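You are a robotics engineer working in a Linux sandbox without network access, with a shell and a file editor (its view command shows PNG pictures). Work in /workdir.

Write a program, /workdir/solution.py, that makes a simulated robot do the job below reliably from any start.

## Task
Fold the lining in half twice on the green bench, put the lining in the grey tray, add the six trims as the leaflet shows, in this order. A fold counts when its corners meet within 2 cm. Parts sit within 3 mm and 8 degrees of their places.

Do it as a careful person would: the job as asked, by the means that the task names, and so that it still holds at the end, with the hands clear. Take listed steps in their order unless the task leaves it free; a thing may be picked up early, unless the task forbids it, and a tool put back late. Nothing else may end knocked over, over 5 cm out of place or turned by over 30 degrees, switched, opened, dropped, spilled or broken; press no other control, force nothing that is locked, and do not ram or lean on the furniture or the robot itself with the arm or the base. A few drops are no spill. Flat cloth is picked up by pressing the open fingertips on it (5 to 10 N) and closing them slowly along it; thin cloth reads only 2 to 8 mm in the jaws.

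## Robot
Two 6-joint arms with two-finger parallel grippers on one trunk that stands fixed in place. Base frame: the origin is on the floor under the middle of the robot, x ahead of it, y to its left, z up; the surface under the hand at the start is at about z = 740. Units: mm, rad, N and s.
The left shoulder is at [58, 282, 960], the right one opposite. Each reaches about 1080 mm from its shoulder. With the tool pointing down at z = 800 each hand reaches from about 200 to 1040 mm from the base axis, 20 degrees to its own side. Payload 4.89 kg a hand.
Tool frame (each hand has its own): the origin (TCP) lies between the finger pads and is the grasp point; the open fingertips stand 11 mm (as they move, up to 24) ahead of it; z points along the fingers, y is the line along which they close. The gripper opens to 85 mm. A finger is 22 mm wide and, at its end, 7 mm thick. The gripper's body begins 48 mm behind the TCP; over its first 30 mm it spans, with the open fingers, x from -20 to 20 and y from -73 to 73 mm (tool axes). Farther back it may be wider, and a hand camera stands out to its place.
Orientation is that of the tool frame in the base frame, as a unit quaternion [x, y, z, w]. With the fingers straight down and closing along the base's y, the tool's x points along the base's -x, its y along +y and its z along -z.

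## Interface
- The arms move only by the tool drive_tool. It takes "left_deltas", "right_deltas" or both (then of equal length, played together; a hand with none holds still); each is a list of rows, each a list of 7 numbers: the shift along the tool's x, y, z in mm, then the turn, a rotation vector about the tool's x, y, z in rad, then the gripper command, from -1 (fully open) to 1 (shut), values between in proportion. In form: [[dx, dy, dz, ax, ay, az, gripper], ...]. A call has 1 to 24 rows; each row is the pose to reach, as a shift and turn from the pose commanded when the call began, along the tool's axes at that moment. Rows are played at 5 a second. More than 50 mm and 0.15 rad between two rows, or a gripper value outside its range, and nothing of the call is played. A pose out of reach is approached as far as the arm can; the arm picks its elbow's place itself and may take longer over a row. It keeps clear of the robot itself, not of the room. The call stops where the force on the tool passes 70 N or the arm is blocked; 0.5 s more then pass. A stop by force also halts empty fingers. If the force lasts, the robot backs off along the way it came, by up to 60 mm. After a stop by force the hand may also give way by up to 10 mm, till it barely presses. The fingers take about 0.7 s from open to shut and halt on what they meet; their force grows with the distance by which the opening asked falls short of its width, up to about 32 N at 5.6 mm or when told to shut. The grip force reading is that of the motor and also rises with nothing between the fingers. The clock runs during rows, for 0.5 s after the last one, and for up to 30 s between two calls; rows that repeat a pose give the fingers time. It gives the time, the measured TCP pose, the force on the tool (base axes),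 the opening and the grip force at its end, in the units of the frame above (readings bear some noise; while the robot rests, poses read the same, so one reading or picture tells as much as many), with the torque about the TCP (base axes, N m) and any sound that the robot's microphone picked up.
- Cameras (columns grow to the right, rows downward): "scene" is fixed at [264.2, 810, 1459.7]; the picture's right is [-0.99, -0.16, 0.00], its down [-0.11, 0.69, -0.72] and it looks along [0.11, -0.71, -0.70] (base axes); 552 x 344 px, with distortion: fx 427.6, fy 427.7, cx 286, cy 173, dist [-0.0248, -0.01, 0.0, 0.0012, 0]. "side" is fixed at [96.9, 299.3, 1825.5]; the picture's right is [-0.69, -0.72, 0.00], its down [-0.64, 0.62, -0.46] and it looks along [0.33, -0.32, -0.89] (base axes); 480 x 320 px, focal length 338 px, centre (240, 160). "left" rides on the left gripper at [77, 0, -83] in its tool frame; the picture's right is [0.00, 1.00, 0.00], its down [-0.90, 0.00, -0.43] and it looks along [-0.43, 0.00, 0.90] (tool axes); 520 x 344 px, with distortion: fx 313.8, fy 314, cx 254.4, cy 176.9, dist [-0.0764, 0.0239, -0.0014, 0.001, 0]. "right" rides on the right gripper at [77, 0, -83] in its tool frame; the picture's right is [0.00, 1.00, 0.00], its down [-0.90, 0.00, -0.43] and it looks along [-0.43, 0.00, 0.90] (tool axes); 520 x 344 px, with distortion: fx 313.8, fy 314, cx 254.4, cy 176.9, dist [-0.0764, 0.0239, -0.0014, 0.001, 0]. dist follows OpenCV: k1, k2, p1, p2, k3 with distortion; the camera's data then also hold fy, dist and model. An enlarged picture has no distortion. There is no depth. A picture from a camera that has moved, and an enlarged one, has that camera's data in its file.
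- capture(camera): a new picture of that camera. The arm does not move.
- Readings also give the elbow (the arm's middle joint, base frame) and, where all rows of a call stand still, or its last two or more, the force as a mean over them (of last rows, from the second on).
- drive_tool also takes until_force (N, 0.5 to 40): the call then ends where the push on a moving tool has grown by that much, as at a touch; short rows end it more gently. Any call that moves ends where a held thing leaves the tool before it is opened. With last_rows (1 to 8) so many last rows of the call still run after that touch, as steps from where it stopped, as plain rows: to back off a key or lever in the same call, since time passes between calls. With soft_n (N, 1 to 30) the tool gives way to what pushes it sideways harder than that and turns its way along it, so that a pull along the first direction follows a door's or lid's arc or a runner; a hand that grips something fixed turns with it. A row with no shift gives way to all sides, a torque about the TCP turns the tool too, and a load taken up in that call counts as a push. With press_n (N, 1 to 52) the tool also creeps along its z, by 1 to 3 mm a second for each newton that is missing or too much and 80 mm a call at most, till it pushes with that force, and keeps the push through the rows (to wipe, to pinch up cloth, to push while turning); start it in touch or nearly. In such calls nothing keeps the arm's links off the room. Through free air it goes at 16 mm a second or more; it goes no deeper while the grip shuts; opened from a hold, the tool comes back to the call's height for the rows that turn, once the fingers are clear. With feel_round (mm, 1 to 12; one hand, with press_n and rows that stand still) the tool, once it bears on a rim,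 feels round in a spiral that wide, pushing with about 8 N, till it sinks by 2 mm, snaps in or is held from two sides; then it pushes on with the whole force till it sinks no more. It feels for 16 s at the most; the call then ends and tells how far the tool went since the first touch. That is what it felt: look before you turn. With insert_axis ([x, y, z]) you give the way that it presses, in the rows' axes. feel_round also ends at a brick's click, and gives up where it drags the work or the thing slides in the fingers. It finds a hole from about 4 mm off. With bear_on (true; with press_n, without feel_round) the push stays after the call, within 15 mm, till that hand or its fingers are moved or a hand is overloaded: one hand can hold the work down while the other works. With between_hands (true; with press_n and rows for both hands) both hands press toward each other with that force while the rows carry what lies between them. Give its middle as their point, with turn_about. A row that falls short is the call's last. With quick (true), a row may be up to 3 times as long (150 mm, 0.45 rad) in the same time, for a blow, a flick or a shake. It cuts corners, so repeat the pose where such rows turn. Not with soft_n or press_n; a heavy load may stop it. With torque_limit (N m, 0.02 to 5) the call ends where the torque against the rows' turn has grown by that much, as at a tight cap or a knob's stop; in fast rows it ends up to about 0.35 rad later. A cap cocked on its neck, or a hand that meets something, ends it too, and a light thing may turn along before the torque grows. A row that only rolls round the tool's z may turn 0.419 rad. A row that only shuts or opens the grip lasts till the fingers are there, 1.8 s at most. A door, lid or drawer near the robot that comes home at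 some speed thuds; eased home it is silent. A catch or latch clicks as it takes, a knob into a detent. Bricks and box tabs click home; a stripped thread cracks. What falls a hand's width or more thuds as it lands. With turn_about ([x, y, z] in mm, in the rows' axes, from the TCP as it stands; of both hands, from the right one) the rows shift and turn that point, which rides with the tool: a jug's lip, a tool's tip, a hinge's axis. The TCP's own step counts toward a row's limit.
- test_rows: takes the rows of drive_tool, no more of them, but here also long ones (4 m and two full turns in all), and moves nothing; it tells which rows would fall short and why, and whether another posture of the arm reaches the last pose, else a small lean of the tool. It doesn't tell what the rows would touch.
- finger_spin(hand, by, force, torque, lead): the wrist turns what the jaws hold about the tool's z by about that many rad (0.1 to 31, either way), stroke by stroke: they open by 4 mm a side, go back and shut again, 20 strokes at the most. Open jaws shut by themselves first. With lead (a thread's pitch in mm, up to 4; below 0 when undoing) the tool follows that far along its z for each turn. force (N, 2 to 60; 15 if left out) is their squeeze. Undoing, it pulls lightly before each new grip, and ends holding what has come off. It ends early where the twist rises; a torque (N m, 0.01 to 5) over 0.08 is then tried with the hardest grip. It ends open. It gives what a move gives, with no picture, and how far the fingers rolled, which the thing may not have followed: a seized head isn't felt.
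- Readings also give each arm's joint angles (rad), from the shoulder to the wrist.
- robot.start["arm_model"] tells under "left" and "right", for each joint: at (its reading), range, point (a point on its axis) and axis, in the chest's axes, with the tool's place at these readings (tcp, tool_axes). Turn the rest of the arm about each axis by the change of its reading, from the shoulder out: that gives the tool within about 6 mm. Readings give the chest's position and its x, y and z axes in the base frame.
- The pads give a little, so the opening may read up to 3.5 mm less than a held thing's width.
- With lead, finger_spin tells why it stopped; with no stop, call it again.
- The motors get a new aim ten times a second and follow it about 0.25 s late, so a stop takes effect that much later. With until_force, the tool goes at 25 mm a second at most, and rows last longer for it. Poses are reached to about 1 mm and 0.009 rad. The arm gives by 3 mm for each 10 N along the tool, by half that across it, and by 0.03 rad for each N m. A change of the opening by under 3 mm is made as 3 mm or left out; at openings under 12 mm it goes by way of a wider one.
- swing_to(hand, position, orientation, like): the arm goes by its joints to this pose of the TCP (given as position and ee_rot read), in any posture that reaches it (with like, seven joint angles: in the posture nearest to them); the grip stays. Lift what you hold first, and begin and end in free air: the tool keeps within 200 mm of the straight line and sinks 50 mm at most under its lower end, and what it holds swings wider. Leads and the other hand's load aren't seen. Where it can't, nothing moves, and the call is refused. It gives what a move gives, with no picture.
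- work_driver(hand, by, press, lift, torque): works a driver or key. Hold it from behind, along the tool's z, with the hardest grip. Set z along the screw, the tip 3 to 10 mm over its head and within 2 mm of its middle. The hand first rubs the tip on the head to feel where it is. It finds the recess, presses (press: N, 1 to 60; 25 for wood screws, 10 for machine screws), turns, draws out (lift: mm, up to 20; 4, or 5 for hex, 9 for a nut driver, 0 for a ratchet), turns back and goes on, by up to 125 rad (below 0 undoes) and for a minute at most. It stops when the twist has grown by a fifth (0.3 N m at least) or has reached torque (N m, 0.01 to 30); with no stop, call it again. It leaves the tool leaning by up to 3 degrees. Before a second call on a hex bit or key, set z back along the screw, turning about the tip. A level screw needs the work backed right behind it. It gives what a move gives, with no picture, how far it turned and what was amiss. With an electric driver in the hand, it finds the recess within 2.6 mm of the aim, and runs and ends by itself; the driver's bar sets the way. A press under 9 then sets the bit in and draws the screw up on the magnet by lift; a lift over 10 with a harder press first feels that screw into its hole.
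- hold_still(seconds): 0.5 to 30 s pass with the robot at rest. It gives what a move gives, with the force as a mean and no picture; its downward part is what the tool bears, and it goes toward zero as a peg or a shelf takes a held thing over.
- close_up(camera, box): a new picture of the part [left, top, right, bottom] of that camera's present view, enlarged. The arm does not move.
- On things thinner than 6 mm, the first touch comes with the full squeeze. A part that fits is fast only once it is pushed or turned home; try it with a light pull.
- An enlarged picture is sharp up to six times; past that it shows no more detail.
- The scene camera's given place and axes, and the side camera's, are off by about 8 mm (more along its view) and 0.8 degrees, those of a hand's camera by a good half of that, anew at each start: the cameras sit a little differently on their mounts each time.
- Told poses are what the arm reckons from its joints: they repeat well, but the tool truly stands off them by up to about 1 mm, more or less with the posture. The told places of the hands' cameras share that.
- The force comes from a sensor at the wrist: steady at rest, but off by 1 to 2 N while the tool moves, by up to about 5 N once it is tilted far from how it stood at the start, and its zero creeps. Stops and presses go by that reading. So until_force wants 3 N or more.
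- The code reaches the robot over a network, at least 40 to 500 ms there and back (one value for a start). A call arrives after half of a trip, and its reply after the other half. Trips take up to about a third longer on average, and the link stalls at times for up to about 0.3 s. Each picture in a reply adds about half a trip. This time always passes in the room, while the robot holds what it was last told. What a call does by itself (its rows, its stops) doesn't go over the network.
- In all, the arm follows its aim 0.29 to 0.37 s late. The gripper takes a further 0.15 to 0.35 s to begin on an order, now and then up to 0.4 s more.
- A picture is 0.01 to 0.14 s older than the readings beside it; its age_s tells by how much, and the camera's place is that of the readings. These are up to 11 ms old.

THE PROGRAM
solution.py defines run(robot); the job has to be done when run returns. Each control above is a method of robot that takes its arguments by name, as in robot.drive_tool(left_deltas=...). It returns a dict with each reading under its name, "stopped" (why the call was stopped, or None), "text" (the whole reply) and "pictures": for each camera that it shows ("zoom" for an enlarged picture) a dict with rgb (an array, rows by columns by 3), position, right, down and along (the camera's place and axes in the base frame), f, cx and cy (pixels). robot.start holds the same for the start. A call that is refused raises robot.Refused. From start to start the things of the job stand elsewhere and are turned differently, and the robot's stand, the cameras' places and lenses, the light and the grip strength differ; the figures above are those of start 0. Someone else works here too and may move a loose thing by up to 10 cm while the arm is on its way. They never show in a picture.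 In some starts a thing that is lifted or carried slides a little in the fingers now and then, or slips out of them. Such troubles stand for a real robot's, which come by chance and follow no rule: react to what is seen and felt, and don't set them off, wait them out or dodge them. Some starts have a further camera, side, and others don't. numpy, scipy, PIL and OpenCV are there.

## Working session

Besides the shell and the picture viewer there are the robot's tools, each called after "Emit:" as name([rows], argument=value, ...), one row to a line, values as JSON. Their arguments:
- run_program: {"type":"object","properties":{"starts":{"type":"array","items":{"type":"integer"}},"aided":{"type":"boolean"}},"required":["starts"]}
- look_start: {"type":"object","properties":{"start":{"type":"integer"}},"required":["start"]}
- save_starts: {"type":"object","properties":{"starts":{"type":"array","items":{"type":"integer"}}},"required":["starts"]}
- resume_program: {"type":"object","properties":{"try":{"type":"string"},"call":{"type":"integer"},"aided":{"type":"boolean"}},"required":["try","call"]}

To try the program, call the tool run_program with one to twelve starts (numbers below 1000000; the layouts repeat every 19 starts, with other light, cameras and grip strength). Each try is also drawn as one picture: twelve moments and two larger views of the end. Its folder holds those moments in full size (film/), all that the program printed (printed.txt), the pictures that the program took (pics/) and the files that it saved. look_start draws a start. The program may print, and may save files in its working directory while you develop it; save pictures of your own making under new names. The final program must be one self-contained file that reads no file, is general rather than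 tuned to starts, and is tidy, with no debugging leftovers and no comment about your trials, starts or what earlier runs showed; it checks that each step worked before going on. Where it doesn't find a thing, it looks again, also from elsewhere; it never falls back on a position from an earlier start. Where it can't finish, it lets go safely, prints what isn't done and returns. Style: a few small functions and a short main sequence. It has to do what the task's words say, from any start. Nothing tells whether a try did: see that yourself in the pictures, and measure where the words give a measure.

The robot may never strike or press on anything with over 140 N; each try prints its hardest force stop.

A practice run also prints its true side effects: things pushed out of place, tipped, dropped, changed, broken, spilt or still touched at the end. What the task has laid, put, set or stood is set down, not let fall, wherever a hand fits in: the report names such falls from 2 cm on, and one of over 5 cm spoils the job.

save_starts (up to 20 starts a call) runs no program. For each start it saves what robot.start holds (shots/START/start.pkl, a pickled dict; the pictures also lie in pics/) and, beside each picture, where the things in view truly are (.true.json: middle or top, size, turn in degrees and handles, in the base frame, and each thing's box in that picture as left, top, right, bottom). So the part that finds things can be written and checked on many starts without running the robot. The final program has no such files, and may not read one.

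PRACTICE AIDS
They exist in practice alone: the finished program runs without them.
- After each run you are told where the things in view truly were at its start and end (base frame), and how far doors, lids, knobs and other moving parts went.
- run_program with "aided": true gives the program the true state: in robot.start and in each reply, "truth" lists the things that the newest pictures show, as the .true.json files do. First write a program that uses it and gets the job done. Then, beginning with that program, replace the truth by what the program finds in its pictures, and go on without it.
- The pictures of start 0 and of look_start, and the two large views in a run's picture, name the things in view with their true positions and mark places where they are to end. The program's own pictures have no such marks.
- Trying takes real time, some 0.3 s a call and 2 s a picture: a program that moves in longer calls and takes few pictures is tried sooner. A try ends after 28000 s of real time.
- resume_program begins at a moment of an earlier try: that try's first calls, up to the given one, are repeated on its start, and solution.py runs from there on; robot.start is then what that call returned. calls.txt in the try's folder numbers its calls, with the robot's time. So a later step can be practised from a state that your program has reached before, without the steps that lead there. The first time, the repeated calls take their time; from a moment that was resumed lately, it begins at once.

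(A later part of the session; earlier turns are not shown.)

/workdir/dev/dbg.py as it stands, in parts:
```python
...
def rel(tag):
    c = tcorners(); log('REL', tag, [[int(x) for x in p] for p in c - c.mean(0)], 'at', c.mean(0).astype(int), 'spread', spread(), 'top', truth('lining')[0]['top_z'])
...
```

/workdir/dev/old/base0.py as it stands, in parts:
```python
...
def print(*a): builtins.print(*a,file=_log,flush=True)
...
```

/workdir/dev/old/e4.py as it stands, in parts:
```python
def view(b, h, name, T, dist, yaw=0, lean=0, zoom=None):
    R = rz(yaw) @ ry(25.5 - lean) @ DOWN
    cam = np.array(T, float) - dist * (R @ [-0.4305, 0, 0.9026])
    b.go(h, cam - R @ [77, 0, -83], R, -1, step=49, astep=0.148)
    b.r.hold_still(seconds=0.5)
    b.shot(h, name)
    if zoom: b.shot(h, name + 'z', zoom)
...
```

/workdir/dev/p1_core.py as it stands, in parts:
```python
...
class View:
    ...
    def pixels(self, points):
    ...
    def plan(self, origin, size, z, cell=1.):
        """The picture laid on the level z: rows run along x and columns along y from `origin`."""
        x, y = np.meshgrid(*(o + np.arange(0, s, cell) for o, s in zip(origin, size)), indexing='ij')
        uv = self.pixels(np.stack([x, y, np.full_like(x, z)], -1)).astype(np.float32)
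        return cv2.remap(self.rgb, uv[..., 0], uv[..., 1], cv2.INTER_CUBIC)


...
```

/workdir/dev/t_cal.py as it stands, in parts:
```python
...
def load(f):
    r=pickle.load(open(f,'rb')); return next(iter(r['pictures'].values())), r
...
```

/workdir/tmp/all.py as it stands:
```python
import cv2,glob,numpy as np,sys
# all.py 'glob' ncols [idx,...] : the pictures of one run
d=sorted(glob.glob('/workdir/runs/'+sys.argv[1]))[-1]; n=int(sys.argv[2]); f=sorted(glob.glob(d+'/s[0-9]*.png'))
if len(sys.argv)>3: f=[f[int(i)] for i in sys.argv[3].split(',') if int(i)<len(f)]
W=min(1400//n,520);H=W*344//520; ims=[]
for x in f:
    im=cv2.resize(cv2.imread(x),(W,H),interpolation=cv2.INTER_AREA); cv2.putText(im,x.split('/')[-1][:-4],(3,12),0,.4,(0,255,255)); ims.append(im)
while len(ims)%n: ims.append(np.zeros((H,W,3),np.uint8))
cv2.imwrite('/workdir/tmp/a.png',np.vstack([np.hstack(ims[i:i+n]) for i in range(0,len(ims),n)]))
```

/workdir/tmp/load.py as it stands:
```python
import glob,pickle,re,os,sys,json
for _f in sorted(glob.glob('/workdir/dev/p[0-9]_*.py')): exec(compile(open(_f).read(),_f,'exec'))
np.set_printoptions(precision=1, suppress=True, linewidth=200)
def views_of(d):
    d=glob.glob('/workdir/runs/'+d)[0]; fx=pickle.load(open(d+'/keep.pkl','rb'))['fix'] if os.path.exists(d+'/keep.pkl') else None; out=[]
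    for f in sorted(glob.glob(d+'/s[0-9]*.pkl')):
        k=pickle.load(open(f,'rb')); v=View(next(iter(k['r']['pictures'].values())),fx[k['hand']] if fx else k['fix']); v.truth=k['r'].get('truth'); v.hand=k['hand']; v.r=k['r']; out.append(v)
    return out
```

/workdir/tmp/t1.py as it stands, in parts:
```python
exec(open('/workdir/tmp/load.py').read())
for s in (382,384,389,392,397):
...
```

Emit:
run_program(starts=[400,401,402,403,404,405,406,407,410,412,414,417], aided=true)

```text
start 400: the program ran to its end; ended at 97 s after 80 calls; force stops 0; side effects: none; picture: runs/058_start400/film.png
truly, at the start (base frame, mm): lining middle [535.0, -412.0, 753.0], its own corners [[493.0, -449.0, 741.0], [447.0, -378.0, 741.0], [543.0, -260.0, 741.0], [619.0, -509.0, 741.0]], 39% lying open; green bench top [670.0, 75.0, 740.0], turned 90.0 degrees; grey tray top [410.0, 120.0, 746.0], turned -90.0 degrees; small webbing roll middle [586.0, 300.0, 761.0], turned -94.0 degrees; small thread cone middle [585.0, 474.0, 759.0], turned 177.0 degrees; zip tape roll middle [476.0, 308.0, 764.0], turned -94.0 degrees; wound bobbin middle [457.0, 366.0, 755.0], turned 154.0 degrees; wound bobbin middle [401.0, 367.0, 755.0], turned 131.0 degrees; strap buckle middle [313.0, 347.0, 757.0], turned -23.0 degrees; roll of pouch cloth middle [904.0, -450.0, 782.0], turned -180.0 degrees; tray leaflet middle [740.0, -60.0, 873.0], turned -90.0 degrees; trims board middle [464.0, 344.0, 747.0], turned -94.0 degrees; grey tray middle [470.0, 120.0, 774.0], turned -90.0 degrees; roll of pouch cloth middle [1019.0, -460.0, 790.0], turned -180.0 degrees
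truly, at the end (base frame, mm): lining middle [535.0, -412.0, 753.0], its own corners [[493.0, -449.0, 741.0], [447.0, -378.0, 741.0], [543.0, -260.0, 741.0], [619.0, -509.0, 741.0]], 39% lying open; green bench top [670.0, 75.0, 740.0], turned 90.0 degrees; grey tray top [410.0, 120.0, 746.0], turned -90.0 degrees; small webbing roll middle [586.0, 300.0, 761.0], turned -94.0 degrees; small thread cone middle [585.0, 474.0, 759.0], turned 177.0 degrees; zip tape roll middle [476.0, 308.0, 764.0], turned -94.0 degrees; wound bobbin middle [457.0, 366.0, 755.0], turned 154.0 degrees; wound bobbin middle [401.0, 367.0, 755.0], turned 131.0 degrees; strap buckle middle [313.0, 347.0, 757.0], turned -23.0 degrees; trims board middle [464.0, 344.0, 747.0], turned -94.0 degrees; grey tray middle [470.0, 120.0, 774.0], turned -90.0 degrees

start 401: the program ran to its end; ended at 93 s after 73 calls; force stops 0; side effects: none; picture: runs/058_start401/film.png
truly, at the start (base frame, mm): lining middle [426.0, -448.0, 758.0], its own corners [[394.0, -480.0, 741.0], [342.0, -437.0, 755.0], [368.0, -394.0, 745.0], [524.0, -515.0, 741.0]], 27% lying open; green bench top [620.0, 125.0, 740.0], turned 90.0 degrees; grey tray top [360.0, 170.0, 746.0], turned -90.0 degrees; small webbing roll middle [582.0, 346.0, 760.0], turned -114.0 degrees; small thread cone middle [529.0, 421.0, 788.0], turned 93.0 degrees; zip tape roll middle [418.0, 372.0, 764.0], turned -18.0 degrees; wound bobbin middle [312.0, 428.0, 755.0], turned -132.0 degrees; wound bobbin middle [407.0, 433.0, 755.0], turned 87.0 degrees; strap buckle middle [295.0, 350.0, 759.0], turned 19.0 degrees; tray leaflet middle [690.0, -10.0, 873.0], turned -90.0 degrees; trims board middle [415.0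, 390.0, 747.0], turned -90.0 degrees; grey tray middle [420.0, 170.0, 774.0], turned -90.0 degrees
truly, at the end (base frame, mm): lining middle [426.0, -448.0, 758.0], its own corners [[394.0, -480.0, 741.0], [342.0, -437.0, 755.0], [368.0, -394.0, 745.0], [524.0, -515.0, 741.0]], 27% lying open; grey tray top [360.0, 170.0, 746.0], turned -90.0 degrees; small webbing roll middle [582.0, 346.0, 760.0], turned -114.0 degrees; small thread cone middle [529.0, 421.0, 788.0], turned 93.0 degrees; zip tape roll middle [418.0, 372.0, 764.0], turned -18.0 degrees; wound bobbin middle [312.0, 428.0, 755.0], turned -132.0 degrees; wound bobbin middle [407.0, 433.0, 755.0], turned 87.0 degrees; strap buckle middle [295.0, 350.0, 759.0], turned 19.0 degrees; trims board middle [415.0, 390.0, 747.0], turned -90.0 degrees; grey tray middle [420.0, 170.0, 774.0], turned -90.0 degrees; tray leaflet middle [690.0, -10.0, 873.0], turned -90.0 degrees

start 402: the program ran to its end; ended at 99 s after 73 calls; force stops 0; side effects: none; picture: runs/058_start402/film.png
truly, at the start (base frame, mm): lining middle [524.0, -470.0, 755.0], its own corners [[509.0, -512.0, 741.0], [434.0, -485.0, 744.0], [473.0, -320.0, 741.0], [630.0, -528.0, 741.0]], 36% lying open; green bench top [720.0, 25.0, 740.0], turned 90.0 degrees; grey tray top [460.0, 70.0, 746.0], turned -90.0 degrees; small webbing roll middle [608.0, 373.0, 760.0], turned -4.0 degrees; small thread cone middle [434.0, 339.0, 788.0], turned 68.0 degrees; zip tape roll middle [547.0, 258.0, 764.0], turned -88.0 degrees; wound bobbin middle [497.0, 314.0, 755.0], turned 154.0 degrees; wound bobbin middle [479.0, 265.0, 755.0], turned -88.0 degrees; strap buckle middle [361.0, 263.0, 753.0], turned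 -165.0 degrees; grey tray middle [520.0, 70.0, 774.0], turned -90.0 degrees; trims board middle [531.0, 292.0, 747.0], turned -88.0 degrees; tray leaflet middle [790.0, -110.0, 873.0], turned -90.0 degrees; roll of pouch cloth middle [954.0, -500.0, 782.0], turned -180.0 degrees
truly, at the end (base frame, mm): lining middle [524.0, -470.0, 755.0], its own corners [[509.0, -512.0, 741.0], [434.0, -485.0, 744.0], [473.0, -320.0, 741.0], [630.0, -528.0, 741.0]], 36% lying open; green bench top [720.0, 25.0, 740.0], turned 90.0 degrees; grey tray top [460.0, 70.0, 746.0], turned -90.0 degrees; small webbing roll middle [608.0, 373.0, 760.0], turned -4.0 degrees; small thread cone middle [434.0, 339.0, 788.0], turned 68.0 degrees; zip tape roll middle [547.0, 258.0, 764.0], turned -88.0 degrees; wound bobbin middle [497.0, 314.0, 755.0], turned 154.0 degrees; wound bobbin middle [479.0, 265.0, 755.0], turned -88.0 degrees; strap buckle middle [361.0, 263.0, 753.0], turned -165.0 degrees; trims board middle [531.0, 292.0, 747.0], turned -88.0 degrees; grey tray middle [520.0, 70.0, 774.0], turned -90.0 degrees

start 403: the program ran to its end; ended at 100 s after 73 calls; force stops 0; side effects: none; picture: runs/058_start403/film.png
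truly, at the start (base frame, mm): lining middle [366.0, -433.0, 759.0], its own corners [[320.0, -468.0, 741.0], [298.0, -389.0, 747.0], [323.0, -369.0, 760.0], [451.0, -514.0, 741.0]], 27% lying open; green bench top [620.0, 125.0, 740.0], turned 90.0 degrees; grey tray top [360.0, 170.0, 746.0], turned -90.0 degrees; small webbing roll middle [543.0, 357.0, 761.0], turned 56.0 degrees; small thread cone middle [482.0, 448.0, 788.0], turned -81.0 degrees; zip tape roll middle [435.0, 351.0, 764.0], turned 38.0 degrees; wound bobbin middle [394.0, 424.0, 755.0], turned -47.0 degrees; wound bobbin middle [351.0, 334.0, 755.0], turned 75.0 degrees; strap buckle middle [274.0, 421.0, 759.0], turned -33.0 degrees; tray leaflet middle [691.0, -38.0, 873.0], turned -90.0 degrees; grey tray middle [420.0, 170.0, 774.0], turned -90.0 degrees; trims board middle [396.0, 383.0, 747.0], turned -91.0 degrees; roll of pouch cloth middle [854.0, -400.0, 782.0], turned -180.0 degrees; roll of pouch cloth middle [969.0, -410.0, 790.0], turned -180.0 degrees
truly, at the end (base frame, mm): lining middle [366.0, -433.0, 759.0], its own corners [[320.0, -468.0, 741.0], [298.0, -389.0, 747.0], [323.0, -369.0, 760.0], [451.0, -514.0, 741.0]], 27% lying open; green bench top [620.0, 125.0, 740.0], turned 90.0 degrees; grey tray top [360.0, 170.0, 746.0], turned -90.0 degrees; small webbing roll middle [543.0, 357.0, 761.0], turned 56.0 degrees; small thread cone middle [482.0, 448.0, 788.0], turned -81.0 degrees; zip tape roll middle [435.0, 351.0, 764.0], turned 38.0 degrees; wound bobbin middle [394.0, 424.0, 755.0], turned -47.0 degrees; wound bobbin middle [351.0, 334.0, 755.0], turned 75.0 degrees; strap buckle middle [274.0, 421.0, 759.0], turned -33.0 degrees; trims board middle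 [396.0, 383.0, 747.0], turned -91.0 degrees; grey tray middle [420.0, 170.0, 774.0], turned -90.0 degrees

start 404: the program ran to its end; ended at 79 s after 73 calls; force stops 0; side effects: none; picture: runs/058_start404/film.png
truly, at the start (base frame, mm): lining middle [456.0, -364.0, 753.0], its own corners [[418.0, -397.0, 741.0], [369.0, -333.0, 741.0], [444.0, -219.0, 741.0], [556.0, -455.0, 741.0]], 38% lying open; green bench top [620.0, 125.0, 740.0], turned 90.0 degrees; grey tray top [360.0, 170.0, 746.0], turned -90.0 degrees; small webbing roll middle [545.0, 360.0, 761.0], turned -87.0 degrees; small thread cone middle [517.0, 528.0, 759.0], turned -20.0 degrees; zip tape roll middle [421.0, 362.0, 764.0], turned 98.0 degrees; wound bobbin middle [363.0, 426.0, 755.0], turned -87.0 degrees; wound bobbin middle [336.0, 363.0, 755.0], turned 163.0 degrees; strap buckle middle [274.0, 382.0, 758.0], turned 118.0 degrees; tray leaflet middle [690.0, -10.0, 873.0], turned -90.0 degrees; trims board middle [418.0, 389.0, 747.0], turned -87.0 degrees; grey tray middle [420.0, 170.0, 774.0], turned -90.0 degrees
truly, at the end (base frame, mm): lining middle [456.0, -364.0, 753.0], its own corners [[418.0, -397.0, 741.0], [369.0, -333.0, 741.0], [444.0, -219.0, 741.0], [556.0, -455.0, 741.0]], 38% lying open; green bench top [620.0, 125.0, 740.0], turned 90.0 degrees; grey tray top [360.0, 170.0, 746.0], turned -90.0 degrees; small webbing roll middle [545.0, 360.0, 761.0], turned -87.0 degrees; small thread cone middle [517.0, 528.0, 759.0], turned -20.0 degrees; zip tape roll middle [421.0, 362.0, 764.0], turned 98.0 degrees; wound bobbin middle [363.0, 426.0, 755.0], turned -87.0 degrees; wound bobbin middle [336.0, 363.0, 755.0],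 turned 163.0 degrees; strap buckle middle [274.0, 382.0, 758.0], turned 118.0 degrees; trims board middle [418.0, 389.0, 747.0], turned -87.0 degrees; grey tray middle [420.0, 170.0, 774.0], turned -90.0 degrees

start 405: the program ran to its end; ended at 90 s after 80 calls; force stops 0; side effects: none; picture: runs/058_start405/film.png
truly, at the start (base frame, mm): lining middle [458.0, -534.0, 754.0], its own corners [[429.0, -572.0, 741.0], [367.0, -522.0, 742.0], [404.0, -438.0, 749.0], [570.0, -592.0, 741.0]], 33% lying open; green bench top [620.0, 25.0, 740.0], turned 90.0 degrees; grey tray top [360.0, 70.0, 746.0], turned -90.0 degrees; small webbing roll middle [564.0, 312.0, 761.0], turned 98.0 degrees; small thread cone middle [442.0, 431.0, 759.0], turned -173.0 degrees; zip tape roll middle [418.0, 240.0, 764.0], turned -80.0 degrees; wound bobbin middle [317.0, 251.0, 755.0], turned -170.0 degrees; wound bobbin middle [321.0, 328.0, 755.0], turned 23.0 degrees; strap buckle middle [245.0, 306.0, 752.0], turned -90.0 degrees; tray leaflet middle [690.0, -110.0, 873.0], turned -90.0 degrees; grey tray middle [420.0, 70.0, 774.0], turned -90.0 degrees; roll of pouch cloth middle [854.0, -500.0, 782.0], turned -180.0 degrees; trims board middle [415.0, 290.0, 747.0], turned -90.0 degrees; roll of pouch cloth middle [969.0, -510.0, 790.0], turned -180.0 degrees
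truly, at the end (base frame, mm): lining middle [458.0, -534.0, 754.0], its own corners [[429.0, -572.0, 741.0], [367.0, -522.0, 742.0], [404.0, -438.0, 749.0], [570.0, -592.0, 741.0]], 33% lying open; green bench top [620.0, 25.0, 740.0], turned 90.0 degrees; grey tray top [360.0, 70.0, 746.0], turned -90.0 degrees; small webbing roll middle [564.0, 312.0, 761.0], turned 98.0 degrees; small thread cone middle [442.0, 431.0, 759.0], turned -173.0 degrees; zip tape roll middle [418.0, 240.0, 764.0], turned -80.0 degrees; wound bobbin middle [317.0, 251.0, 755.0], turned -170.0 degrees; wound bobbin middle [321.0, 328.0, 755.0], turned 23.0 degrees; strap buckle middle [245.0, 306.0, 752.0], turned -90.0 degrees; trims board middle [415.0, 290.0, 747.0], turned -90.0 degrees; grey tray middle [420.0, 70.0, 774.0], turned -90.0 degrees

start 406: the program ran to its end; ended at 83 s after 73 calls; force stops 0; side effects: none; picture: runs/058_start406/film.png
truly, at the start (base frame, mm): lining middle [359.0, -552.0, 758.0], its own corners [[320.0, -564.0, 741.0], [282.0, -499.0, 750.0], [344.0, -476.0, 791.0], [409.0, -660.0, 741.0]], 29% lying open; green bench top [620.0, 25.0, 740.0], turned 90.0 degrees; grey tray top [360.0, 70.0, 746.0], turned -90.0 degrees; small webbing roll middle [563.0, 351.0, 761.0], turned -111.0 degrees; small thread cone middle [469.0, 333.0, 788.0], turned -87.0 degrees; zip tape roll middle [418.0, 257.0, 764.0], turned -87.0 degrees; wound bobbin middle [400.0, 317.0, 755.0], turned -38.0 degrees; wound bobbin middle [349.0, 264.0, 755.0], turned -87.0 degrees; strap buckle middle [271.0, 353.0, 755.0], turned 64.0 degrees; grey tray middle [420.0, 70.0, 774.0], turned -90.0 degrees; tray leaflet middle [690.0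, -110.0, 873.0], turned -90.0 degrees; trims board middle [401.0, 291.0, 747.0], turned -87.0 degrees; roll of pouch cloth middle [854.0, -500.0, 782.0], turned -180.0 degrees
truly, at the end (base frame, mm): lining middle [359.0, -552.0, 758.0], its own corners [[320.0, -564.0, 741.0], [282.0, -499.0, 750.0], [344.0, -476.0, 791.0], [409.0, -660.0, 741.0]], 29% lying open; green bench top [620.0, 25.0, 740.0], turned 90.0 degrees; grey tray top [360.0, 70.0, 746.0], turned -90.0 degrees; small webbing roll middle [563.0, 351.0, 761.0], turned -111.0 degrees; small thread cone middle [469.0, 333.0, 788.0], turned -87.0 degrees; zip tape roll middle [418.0, 257.0, 764.0], turned -87.0 degrees; wound bobbin middle [400.0, 317.0, 755.0], turned -38.0 degrees; wound bobbin middle [349.0, 264.0, 755.0], turned -87.0 degrees; strap buckle middle [271.0, 353.0, 755.0], turned 64.0 degrees; trims board middle [401.0, 291.0, 747.0], turned -87.0 degrees; grey tray middle [420.0, 70.0, 774.0], turned -90.0 degrees

start 407: the program ran to its end; ended at 94 s after 73 calls; force stops 0; side effects: none; picture: runs/058_start407/film.png
truly, at the start (base frame, mm): lining middle [442.0, -526.0, 756.0], its own corners [[397.0, -546.0, 741.0], [368.0, -474.0, 748.0], [443.0, -446.0, 747.0], [493.0, -634.0, 741.0]], 32% lying open; green bench top [670.0, 75.0, 740.0], turned 90.0 degrees; grey tray top [410.0, 120.0, 746.0], turned -90.0 degrees; small webbing roll middle [634.0, 401.0, 759.0], turned -174.0 degrees; small thread cone middle [489.0, 402.0, 788.0], turned -18.0 degrees; zip tape roll middle [480.0, 305.0, 764.0], turned -90.0 degrees; wound bobbin middle [418.0, 344.0, 755.0], turned 171.0 degrees; wound bobbin middle [373.0, 383.0, 755.0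], turned -103.0 degrees; strap buckle middle [565.0, 313.0, 755.0], turned 3.0 degrees; tray leaflet middle [740.0, -60.0, 873.0], turned -90.0 degrees; trims board middle [465.0, 340.0, 747.0], turned -90.0 degrees; grey tray middle [470.0, 120.0, 774.0], turned -90.0 degrees; roll of pouch cloth middle [904.0, -450.0, 782.0], turned -180.0 degrees
truly, at the end (base frame, mm): lining middle [442.0, -526.0, 756.0], its own corners [[397.0, -546.0, 741.0], [368.0, -474.0, 748.0], [443.0, -446.0, 747.0], [493.0, -634.0, 741.0]], 32% lying open; green bench top [670.0, 75.0, 740.0], turned 90.0 degrees; grey tray top [410.0, 120.0, 746.0], turned -90.0 degrees; small webbing roll middle [634.0, 401.0, 759.0], turned -174.0 degrees; small thread cone middle [489.0, 402.0, 788.0], turned -18.0 degrees; zip tape roll middle [480.0, 305.0, 764.0], turned -90.0 degrees; wound bobbin middle [418.0, 344.0, 755.0], turned 171.0 degrees; wound bobbin middle [373.0, 383.0, 755.0], turned -103.0 degrees; strap buckle middle [565.0, 313.0, 755.0], turned 3.0 degrees; trims board middle [465.0, 340.0, 747.0], turned -90.0 degrees; grey tray middle [470.0, 120.0, 774.0], turned -90.0 degrees

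start 410: the program ran to its end; ended at 81 s after 73 calls; force stops 0; side effects: none; picture: runs/058_start410/film.png
truly, at the start (base frame, mm): lining middle [388.0, -415.0, 755.0], its own corners [[344.0, -440.0, 741.0], [321.0, -399.0, 762.0], [378.0, -278.0, 741.0], [446.0, -497.0, 742.0]], 33% lying open; green bench top [620.0, 125.0, 740.0], turned 90.0 degrees; grey tray top [360.0, 170.0, 746.0], turned -90.0 degrees; small webbing roll middle [564.0, 363.0, 761.0], turned -71.0 degrees; small thread cone middle [534.0, 444.0, 788.0], turned 84.0 degrees; zip tape roll middle [414.0, 367.0, 764.0], turned -91.0 degrees; wound bobbin middle [392.0, 429.0, 755.0], turned -50.0 degrees; wound bobbin middle [346.0, 378.0, 755.0], turned -91.0 degrees; strap buckle middle [249.0, 362.0, 755.0], turned 133.0 degrees; grey tray middle [420.0, 170.0, 774.0], turned -90.0 degrees; tray leaflet middle [690.0, -10.0, 873.0], turned -90.0 degrees; trims board middle [400.0, 402.0, 747.0], turned -91.0 degrees; roll of pouch cloth middle [854.0, -400.0, 782.0], turned -180.0 degrees
truly, at the end (base frame, mm): lining middle [388.0, -415.0, 755.0], its own corners [[344.0, -440.0, 741.0], [321.0, -399.0, 762.0], [378.0, -278.0, 741.0], [446.0, -497.0, 742.0]], 33% lying open; green bench top [620.0, 125.0, 740.0], turned 90.0 degrees; grey tray top [360.0, 170.0, 746.0], turned -90.0 degrees; small webbing roll middle [564.0, 363.0, 761.0], turned -71.0 degrees; small thread cone middle [534.0, 444.0, 788.0], turned 84.0 degrees; zip tape roll middle [414.0, 367.0, 764.0], turned -91.0 degrees; wound bobbin middle [392.0, 429.0, 755.0], turned -50.0 degrees; wound bobbin middle [346.0, 378.0, 755.0], turned -91.0 degrees; strap buckle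 middle [249.0, 362.0, 755.0], turned 133.0 degrees; trims board middle [400.0, 402.0, 747.0], turned -91.0 degrees; grey tray middle [420.0, 170.0, 774.0], turned -90.0 degrees

start 412: the program ran to its end; ended at 105 s after 73 calls; force stops 0; side effects: none; picture: runs/058_start412/film.png
truly, at the start (base frame, mm): lining middle [448.0, -456.0, 754.0], its own corners [[422.0, -498.0, 741.0], [353.0, -455.0, 741.0], [413.0, -302.0, 741.0], [549.0, -519.0, 741.0]], 37% lying open; green bench top [620.0, 125.0, 740.0], turned 90.0 degrees; grey tray top [360.0, 170.0, 746.0], turned -90.0 degrees; small webbing roll middle [539.0, 377.0, 761.0], turned 18.0 degrees; small thread cone middle [550.0, 485.0, 784.0], turned 137.0 degrees; zip tape roll middle [397.0, 363.0, 764.0], turned 83.0 degrees; wound bobbin middle [425.0, 426.0, 755.0], turned 8.0 degrees; wound bobbin middle [328.0, 362.0, 755.0], turned -126.0 degrees; strap buckle middle [265.0, 361.0, 755.0], turned -177.0 degrees; tray leaflet middle [690.0, -10.0, 873.0], turned -90.0 degrees; grey tray middle [420.0, 170.0, 774.0], turned -90.0 degrees; roll of pouch cloth middle [854.0, -400.0, 782.0], turned -180.0 degrees; trims board middle [414.0, 404.0, 747.0], turned -94.0 degrees
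truly, at the end (base frame, mm): lining middle [448.0, -456.0, 754.0], its own corners [[422.0, -498.0, 741.0], [353.0, -455.0, 741.0], [413.0, -302.0, 741.0], [549.0, -519.0, 741.0]], 37% lying open; green bench top [620.0, 125.0, 740.0], turned 90.0 degrees; grey tray top [360.0, 170.0, 746.0], turned -90.0 degrees; small webbing roll middle [539.0, 377.0, 761.0], turned 18.0 degrees; small thread cone middle [550.0, 485.0, 784.0], turned 137.0 degrees; zip tape roll middle [397.0, 363.0, 764.0], turned 83.0 degrees; wound bobbin middle [425.0, 426.0, 755.0], turned 8.0 degrees; wound bobbin middle [328.0, 362.0, 755.0], turned -126.0 degrees; strap buckle middle [265.0, 361.0, 755.0], turned -177.0 degrees; trims board middle [414.0, 404.0, 747.0], turned -94.0 degrees; grey tray middle [420.0, 170.0, 774.0], turned -90.0 degrees

start 414: the program ran to its end; ended at 81 s after 73 calls; force stops 0; side effects: none; picture: runs/058_start414/film.png
truly, at the start (base frame, mm): lining middle [479.0, -492.0, 757.0], its own corners [[443.0, -517.0, 741.0], [434.0, -497.0, 758.0], [440.0, -371.0, 741.0], [587.0, -550.0, 741.0]], 31% lying open; green bench top [670.0, 75.0, 740.0], turned 90.0 degrees; grey tray top [410.0, 120.0, 746.0], turned -90.0 degrees; small webbing roll middle [611.0, 299.0, 761.0], turned -123.0 degrees; small thread cone middle [538.0, 430.0, 784.0], turned -84.0 degrees; zip tape roll middle [480.0, 305.0, 764.0], turned -90.0 degrees; wound bobbin middle [370.0, 293.0, 755.0], turned 114.0 degrees; wound bobbin middle [411.0, 358.0, 755.0], turned -111.0 degrees; strap buckle middle [332.0, 344.0, 760.0], turned -177.0 degrees; grey tray middle [470.0, 120.0, 774.0], turned -90.0 degrees; tray leaflet middle [740.0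, -60.0, 873.0], turned -90.0 degrees; trims board middle [465.0, 340.0, 747.0], turned -90.0 degrees; roll of pouch cloth middle [904.0, -450.0, 782.0], turned -180.0 degrees
truly, at the end (base frame, mm): lining middle [479.0, -492.0, 757.0], its own corners [[443.0, -517.0, 741.0], [434.0, -497.0, 758.0], [440.0, -371.0, 741.0], [587.0, -550.0, 741.0]], 31% lying open; green bench top [670.0, 75.0, 740.0], turned 90.0 degrees; grey tray top [410.0, 120.0, 746.0], turned -90.0 degrees; small webbing roll middle [611.0, 299.0, 761.0], turned -123.0 degrees; small thread cone middle [538.0, 430.0, 784.0], turned -84.0 degrees; zip tape roll middle [480.0, 305.0, 764.0], turned -90.0 degrees; wound bobbin middle [370.0, 293.0, 755.0], turned 114.0 degrees; wound bobbin middle [411.0, 358.0, 755.0], turned -111.0 degrees; strap buckle middle [332.0, 344.0, 760.0], turned -177.0 degrees; trims board middle [465.0, 340.0, 747.0], turned -90.0 degrees; grey tray middle [470.0, 120.0, 774.0], turned -90.0 degrees; tray leaflet middle [740.0, -60.0, 873.0], turned -90.0 degrees

start 417: the program ran to its end; ended at 110 s after 73 calls; force stops 0; side effects: none; picture: runs/058_start417/film.png
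truly, at the start (base frame, mm): lining middle [456.0, -414.0, 754.0], its own corners [[419.0, -426.0, 741.0], [384.0, -369.0, 742.0], [473.0, -260.0, 741.0], [524.0, -518.0, 741.0]], 36% lying open; green bench top [670.0, 75.0, 740.0], turned 90.0 degrees; grey tray top [410.0, 120.0, 746.0], turned -90.0 degrees; small webbing roll middle [580.0, 369.0, 761.0], turned -60.0 degrees; small thread cone middle [481.0, 385.0, 788.0], turned 36.0 degrees; zip tape roll middle [480.0, 293.0, 764.0], turned -134.0 degrees; wound bobbin middle [412.0, 380.0, 755.0], turned -90.0 degrees; wound bobbin middle [382.0, 281.0, 755.0], turned -16.0 degrees; strap buckle middle [348.0, 382.0, 758.0], turned 25.0 degrees; grey tray middle [470.0, 120.0, 774.0], turned -90.0 degrees; trims board middle [465.0, 340.0, 747.0], turned -90.0 degrees; tray leaflet middle [740.0, -60.0, 873.0], turned -90.0 degrees
truly, at the end (base frame, mm): lining middle [456.0, -414.0, 754.0], its own corners [[419.0, -426.0, 741.0], [384.0, -369.0, 742.0], [473.0, -260.0, 741.0], [524.0, -518.0, 741.0]], 36% lying open; green bench top [670.0, 75.0, 740.0], turned 90.0 degrees; grey tray top [410.0, 120.0, 746.0], turned -90.0 degrees; small webbing roll middle [580.0, 369.0, 761.0], turned -60.0 degrees; small thread cone middle [481.0, 385.0, 788.0], turned 36.0 degrees; zip tape roll middle [480.0, 293.0, 764.0], turned -134.0 degrees; wound bobbin middle [412.0, 380.0, 755.0], turned -90.0 degrees; wound bobbin middle [382.0, 281.0, 755.0], turned -16.0 degrees; strap buckle middle [348.0, 382.0, 758.0], turned 25.0 degrees; trims board middle [465.0, 340.0, 747.0], turned -90.0 degrees; grey tray middle [470.0, 120.0, 774.0], turned -90.0 degrees
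```

```bash
cd /workdir; cat runs/058_start400/log.txt; grep -l FAILED runs/058*/log.txt; python3 tmp/all.py 058_start400 3 6,7,8,9,10,11,12,13,14
```

```text
leaflet s 7
tray s 12
plate s 13
plate s 14
plate s 15
over s 16
over s 17
strap buckle s 18
strap buckle s 19
wound bobbin s 20
wound bobbin s 21
wound bobbin s 22
wound bobbin s 23
zip tape roll s 24
zip tape roll s 25
small thread cone s 26
small thread cone s 27
small webbing roll s 28
small webbing roll s 29
```

View /workdir/tmp/a.png

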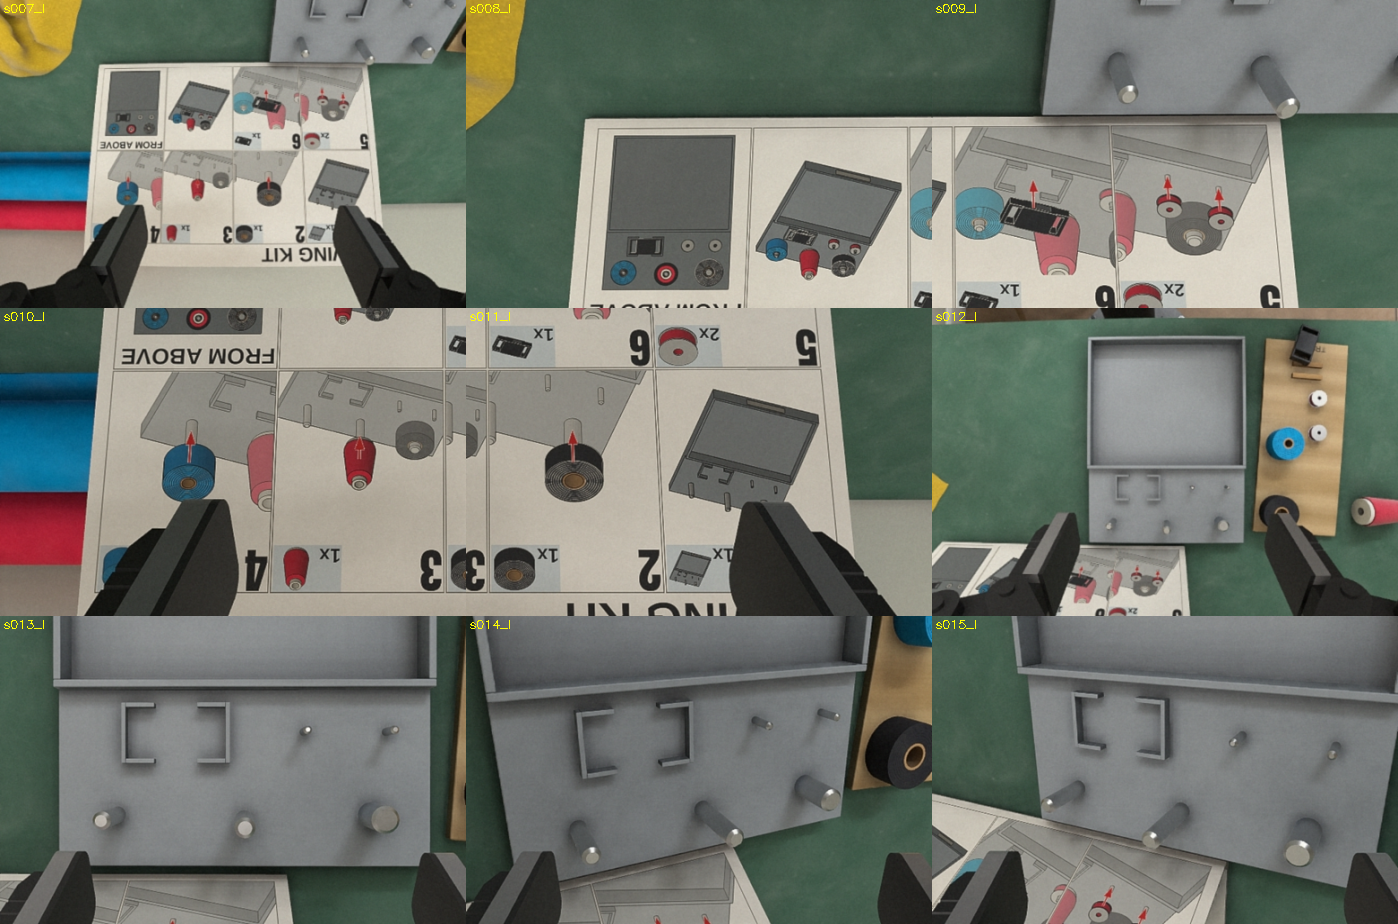

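```bash
cd /workdir; cat > tmp/t.py <<'E'
exec(open('/workdir/tmp/load.py').read())
rows=[]
for s in (400,401,405,412,417):
    f=sorted(glob.glob(f'/workdir/runs/058_start{s}/s0*.png'))[-12:]
    ims=[cv2.resize(cv2.imread(x)[:,70:450],(230,208),interpolation=cv2.INTER_AREA) for x in f[::2]]
    rows.append(np.hstack(ims))
cv2.imwrite('/workdir/tmp/a.png',np.vstack(rows))
ims=[]
seen=set()
for d in sorted(glob.glob('/workdir/runs/05[4578]_start*'),reverse=True):
    n=int(d.split('start')[1])%19
    if n in seen: continue
    seen.add(n)
    v=views_of(d.split('/')[-1]); v=v[3]
    t=[t for t in v.truth if t['name']=='tray leaflet'][0]['centre']
    u,w=np.meshgrid(np.linspace(215,-215,280),np.linspace(110,-160,170))
    P=np.array(t)+np.stack([w*151/305-21,u,w*265/305],-1)
    uv=v.pixels(P).astype(np.float32); im=cv2.remap(v.rgb,uv[...,0],uv[...,1],cv2.INTER_CUBIC)[:,:,::-1].copy(); cv2.putText(im,str(n),(2,12),0,.5,(0,0,255)); ims.append(im)
ims+= [ims[0]*0]*(20-len(ims))
cv2.imwrite('/workdir/tmp/b.png',np.vstack([np.hstack(ims[i:i+5]) for i in range(0,20,5)]))
E
python3 tmp/t.py
```

```text
(no output)
```

View /workdir/tmp/a.png

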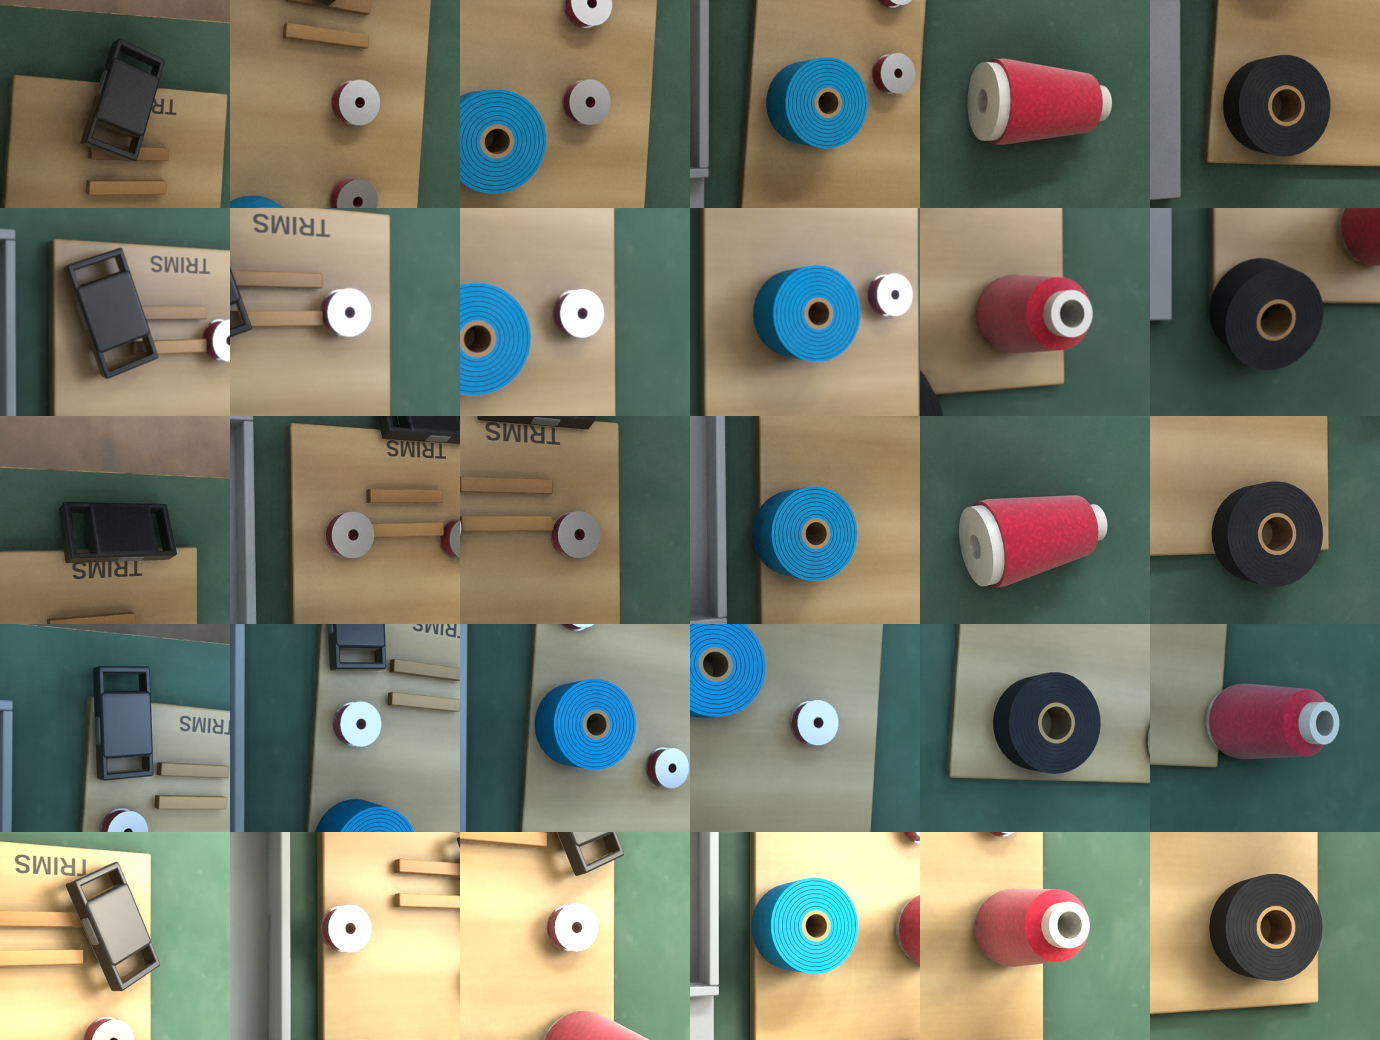

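View /workdir/tmp/b.png

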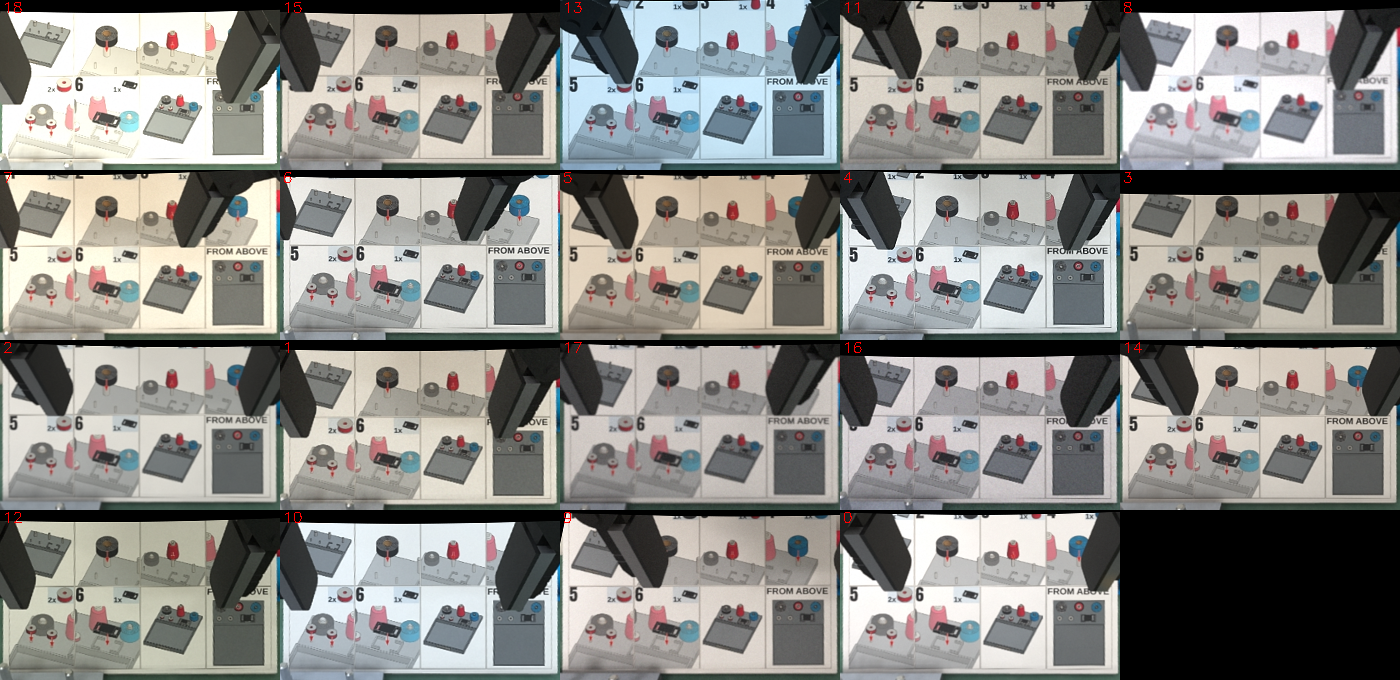

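```bash
cd /workdir; cat > tmp/t.py <<'E'
exec(open('/workdir/tmp/load.py').read())
v=views_of('058_start400'); c=np.array([470,120.])
def grid(view,o,size,z,cell,step=10,rel=c):
    im=view.plan(o,size,z,cell)[:,:,::-1].copy()
    im=np.clip((im.astype(float)-40)*1.9,0,255).astype(np.uint8)
    for x in range(int(np.ceil((o[0]-rel[0])/step))*step,int(o[0]-rel[0]+size[0]),step):
        r=int((x+rel[0]-o[0])/cell); cv2.line(im,(0,r),(8,r),(0,255,255)); cv2.putText(im,str(x),(10,r+4),0,.35,(0,255,255))
    for y in range(int(np.ceil((o[1]-rel[1])/step))*step,int(o[1]-rel[1]+size[1]),step):
        r=int((y+rel[1]-o[1])/cell); cv2.line(im,(r,0),(r,8),(0,255,255)); cv2.putText(im,str(y),(r-10,20),0,.35,(0,255,255))
    return im
cv2.imwrite('/workdir/tmp/a.png',np.vstack([grid(v[12],c+[20,-135],[155,270],746,.2)]))
cv2.imwrite('/workdir/tmp/b.png',np.vstack([np.hstack([cv2.imread('/workdir/runs/058_start400/s014_l.png'),cv2.imread('/workdir/runs/058_start400/s015_l.png')]),np.hstack([cv2.imread('/workdir/runs/058_start417/s008_l.png'),cv2.imread('/workdir/runs/058_start417/s009_l.png')])]))
print(v[12].rgb.shape, v[12].lens, v[-1].rgb.shape, v[-1].lens, v[12].place)
E
python3 tmp/t.py
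```

```text
(347, 520, 3) [[530.8   0.  259.3]
 [  0.  530.8 176.2]
 [  0.    0.    1. ]] (347, 520, 3) [[806.5   0.  258.7]
 [  0.  806.5 175.3]
 [  0.    0.    1. ]] [ 569.4  113.1 1075.2]
```

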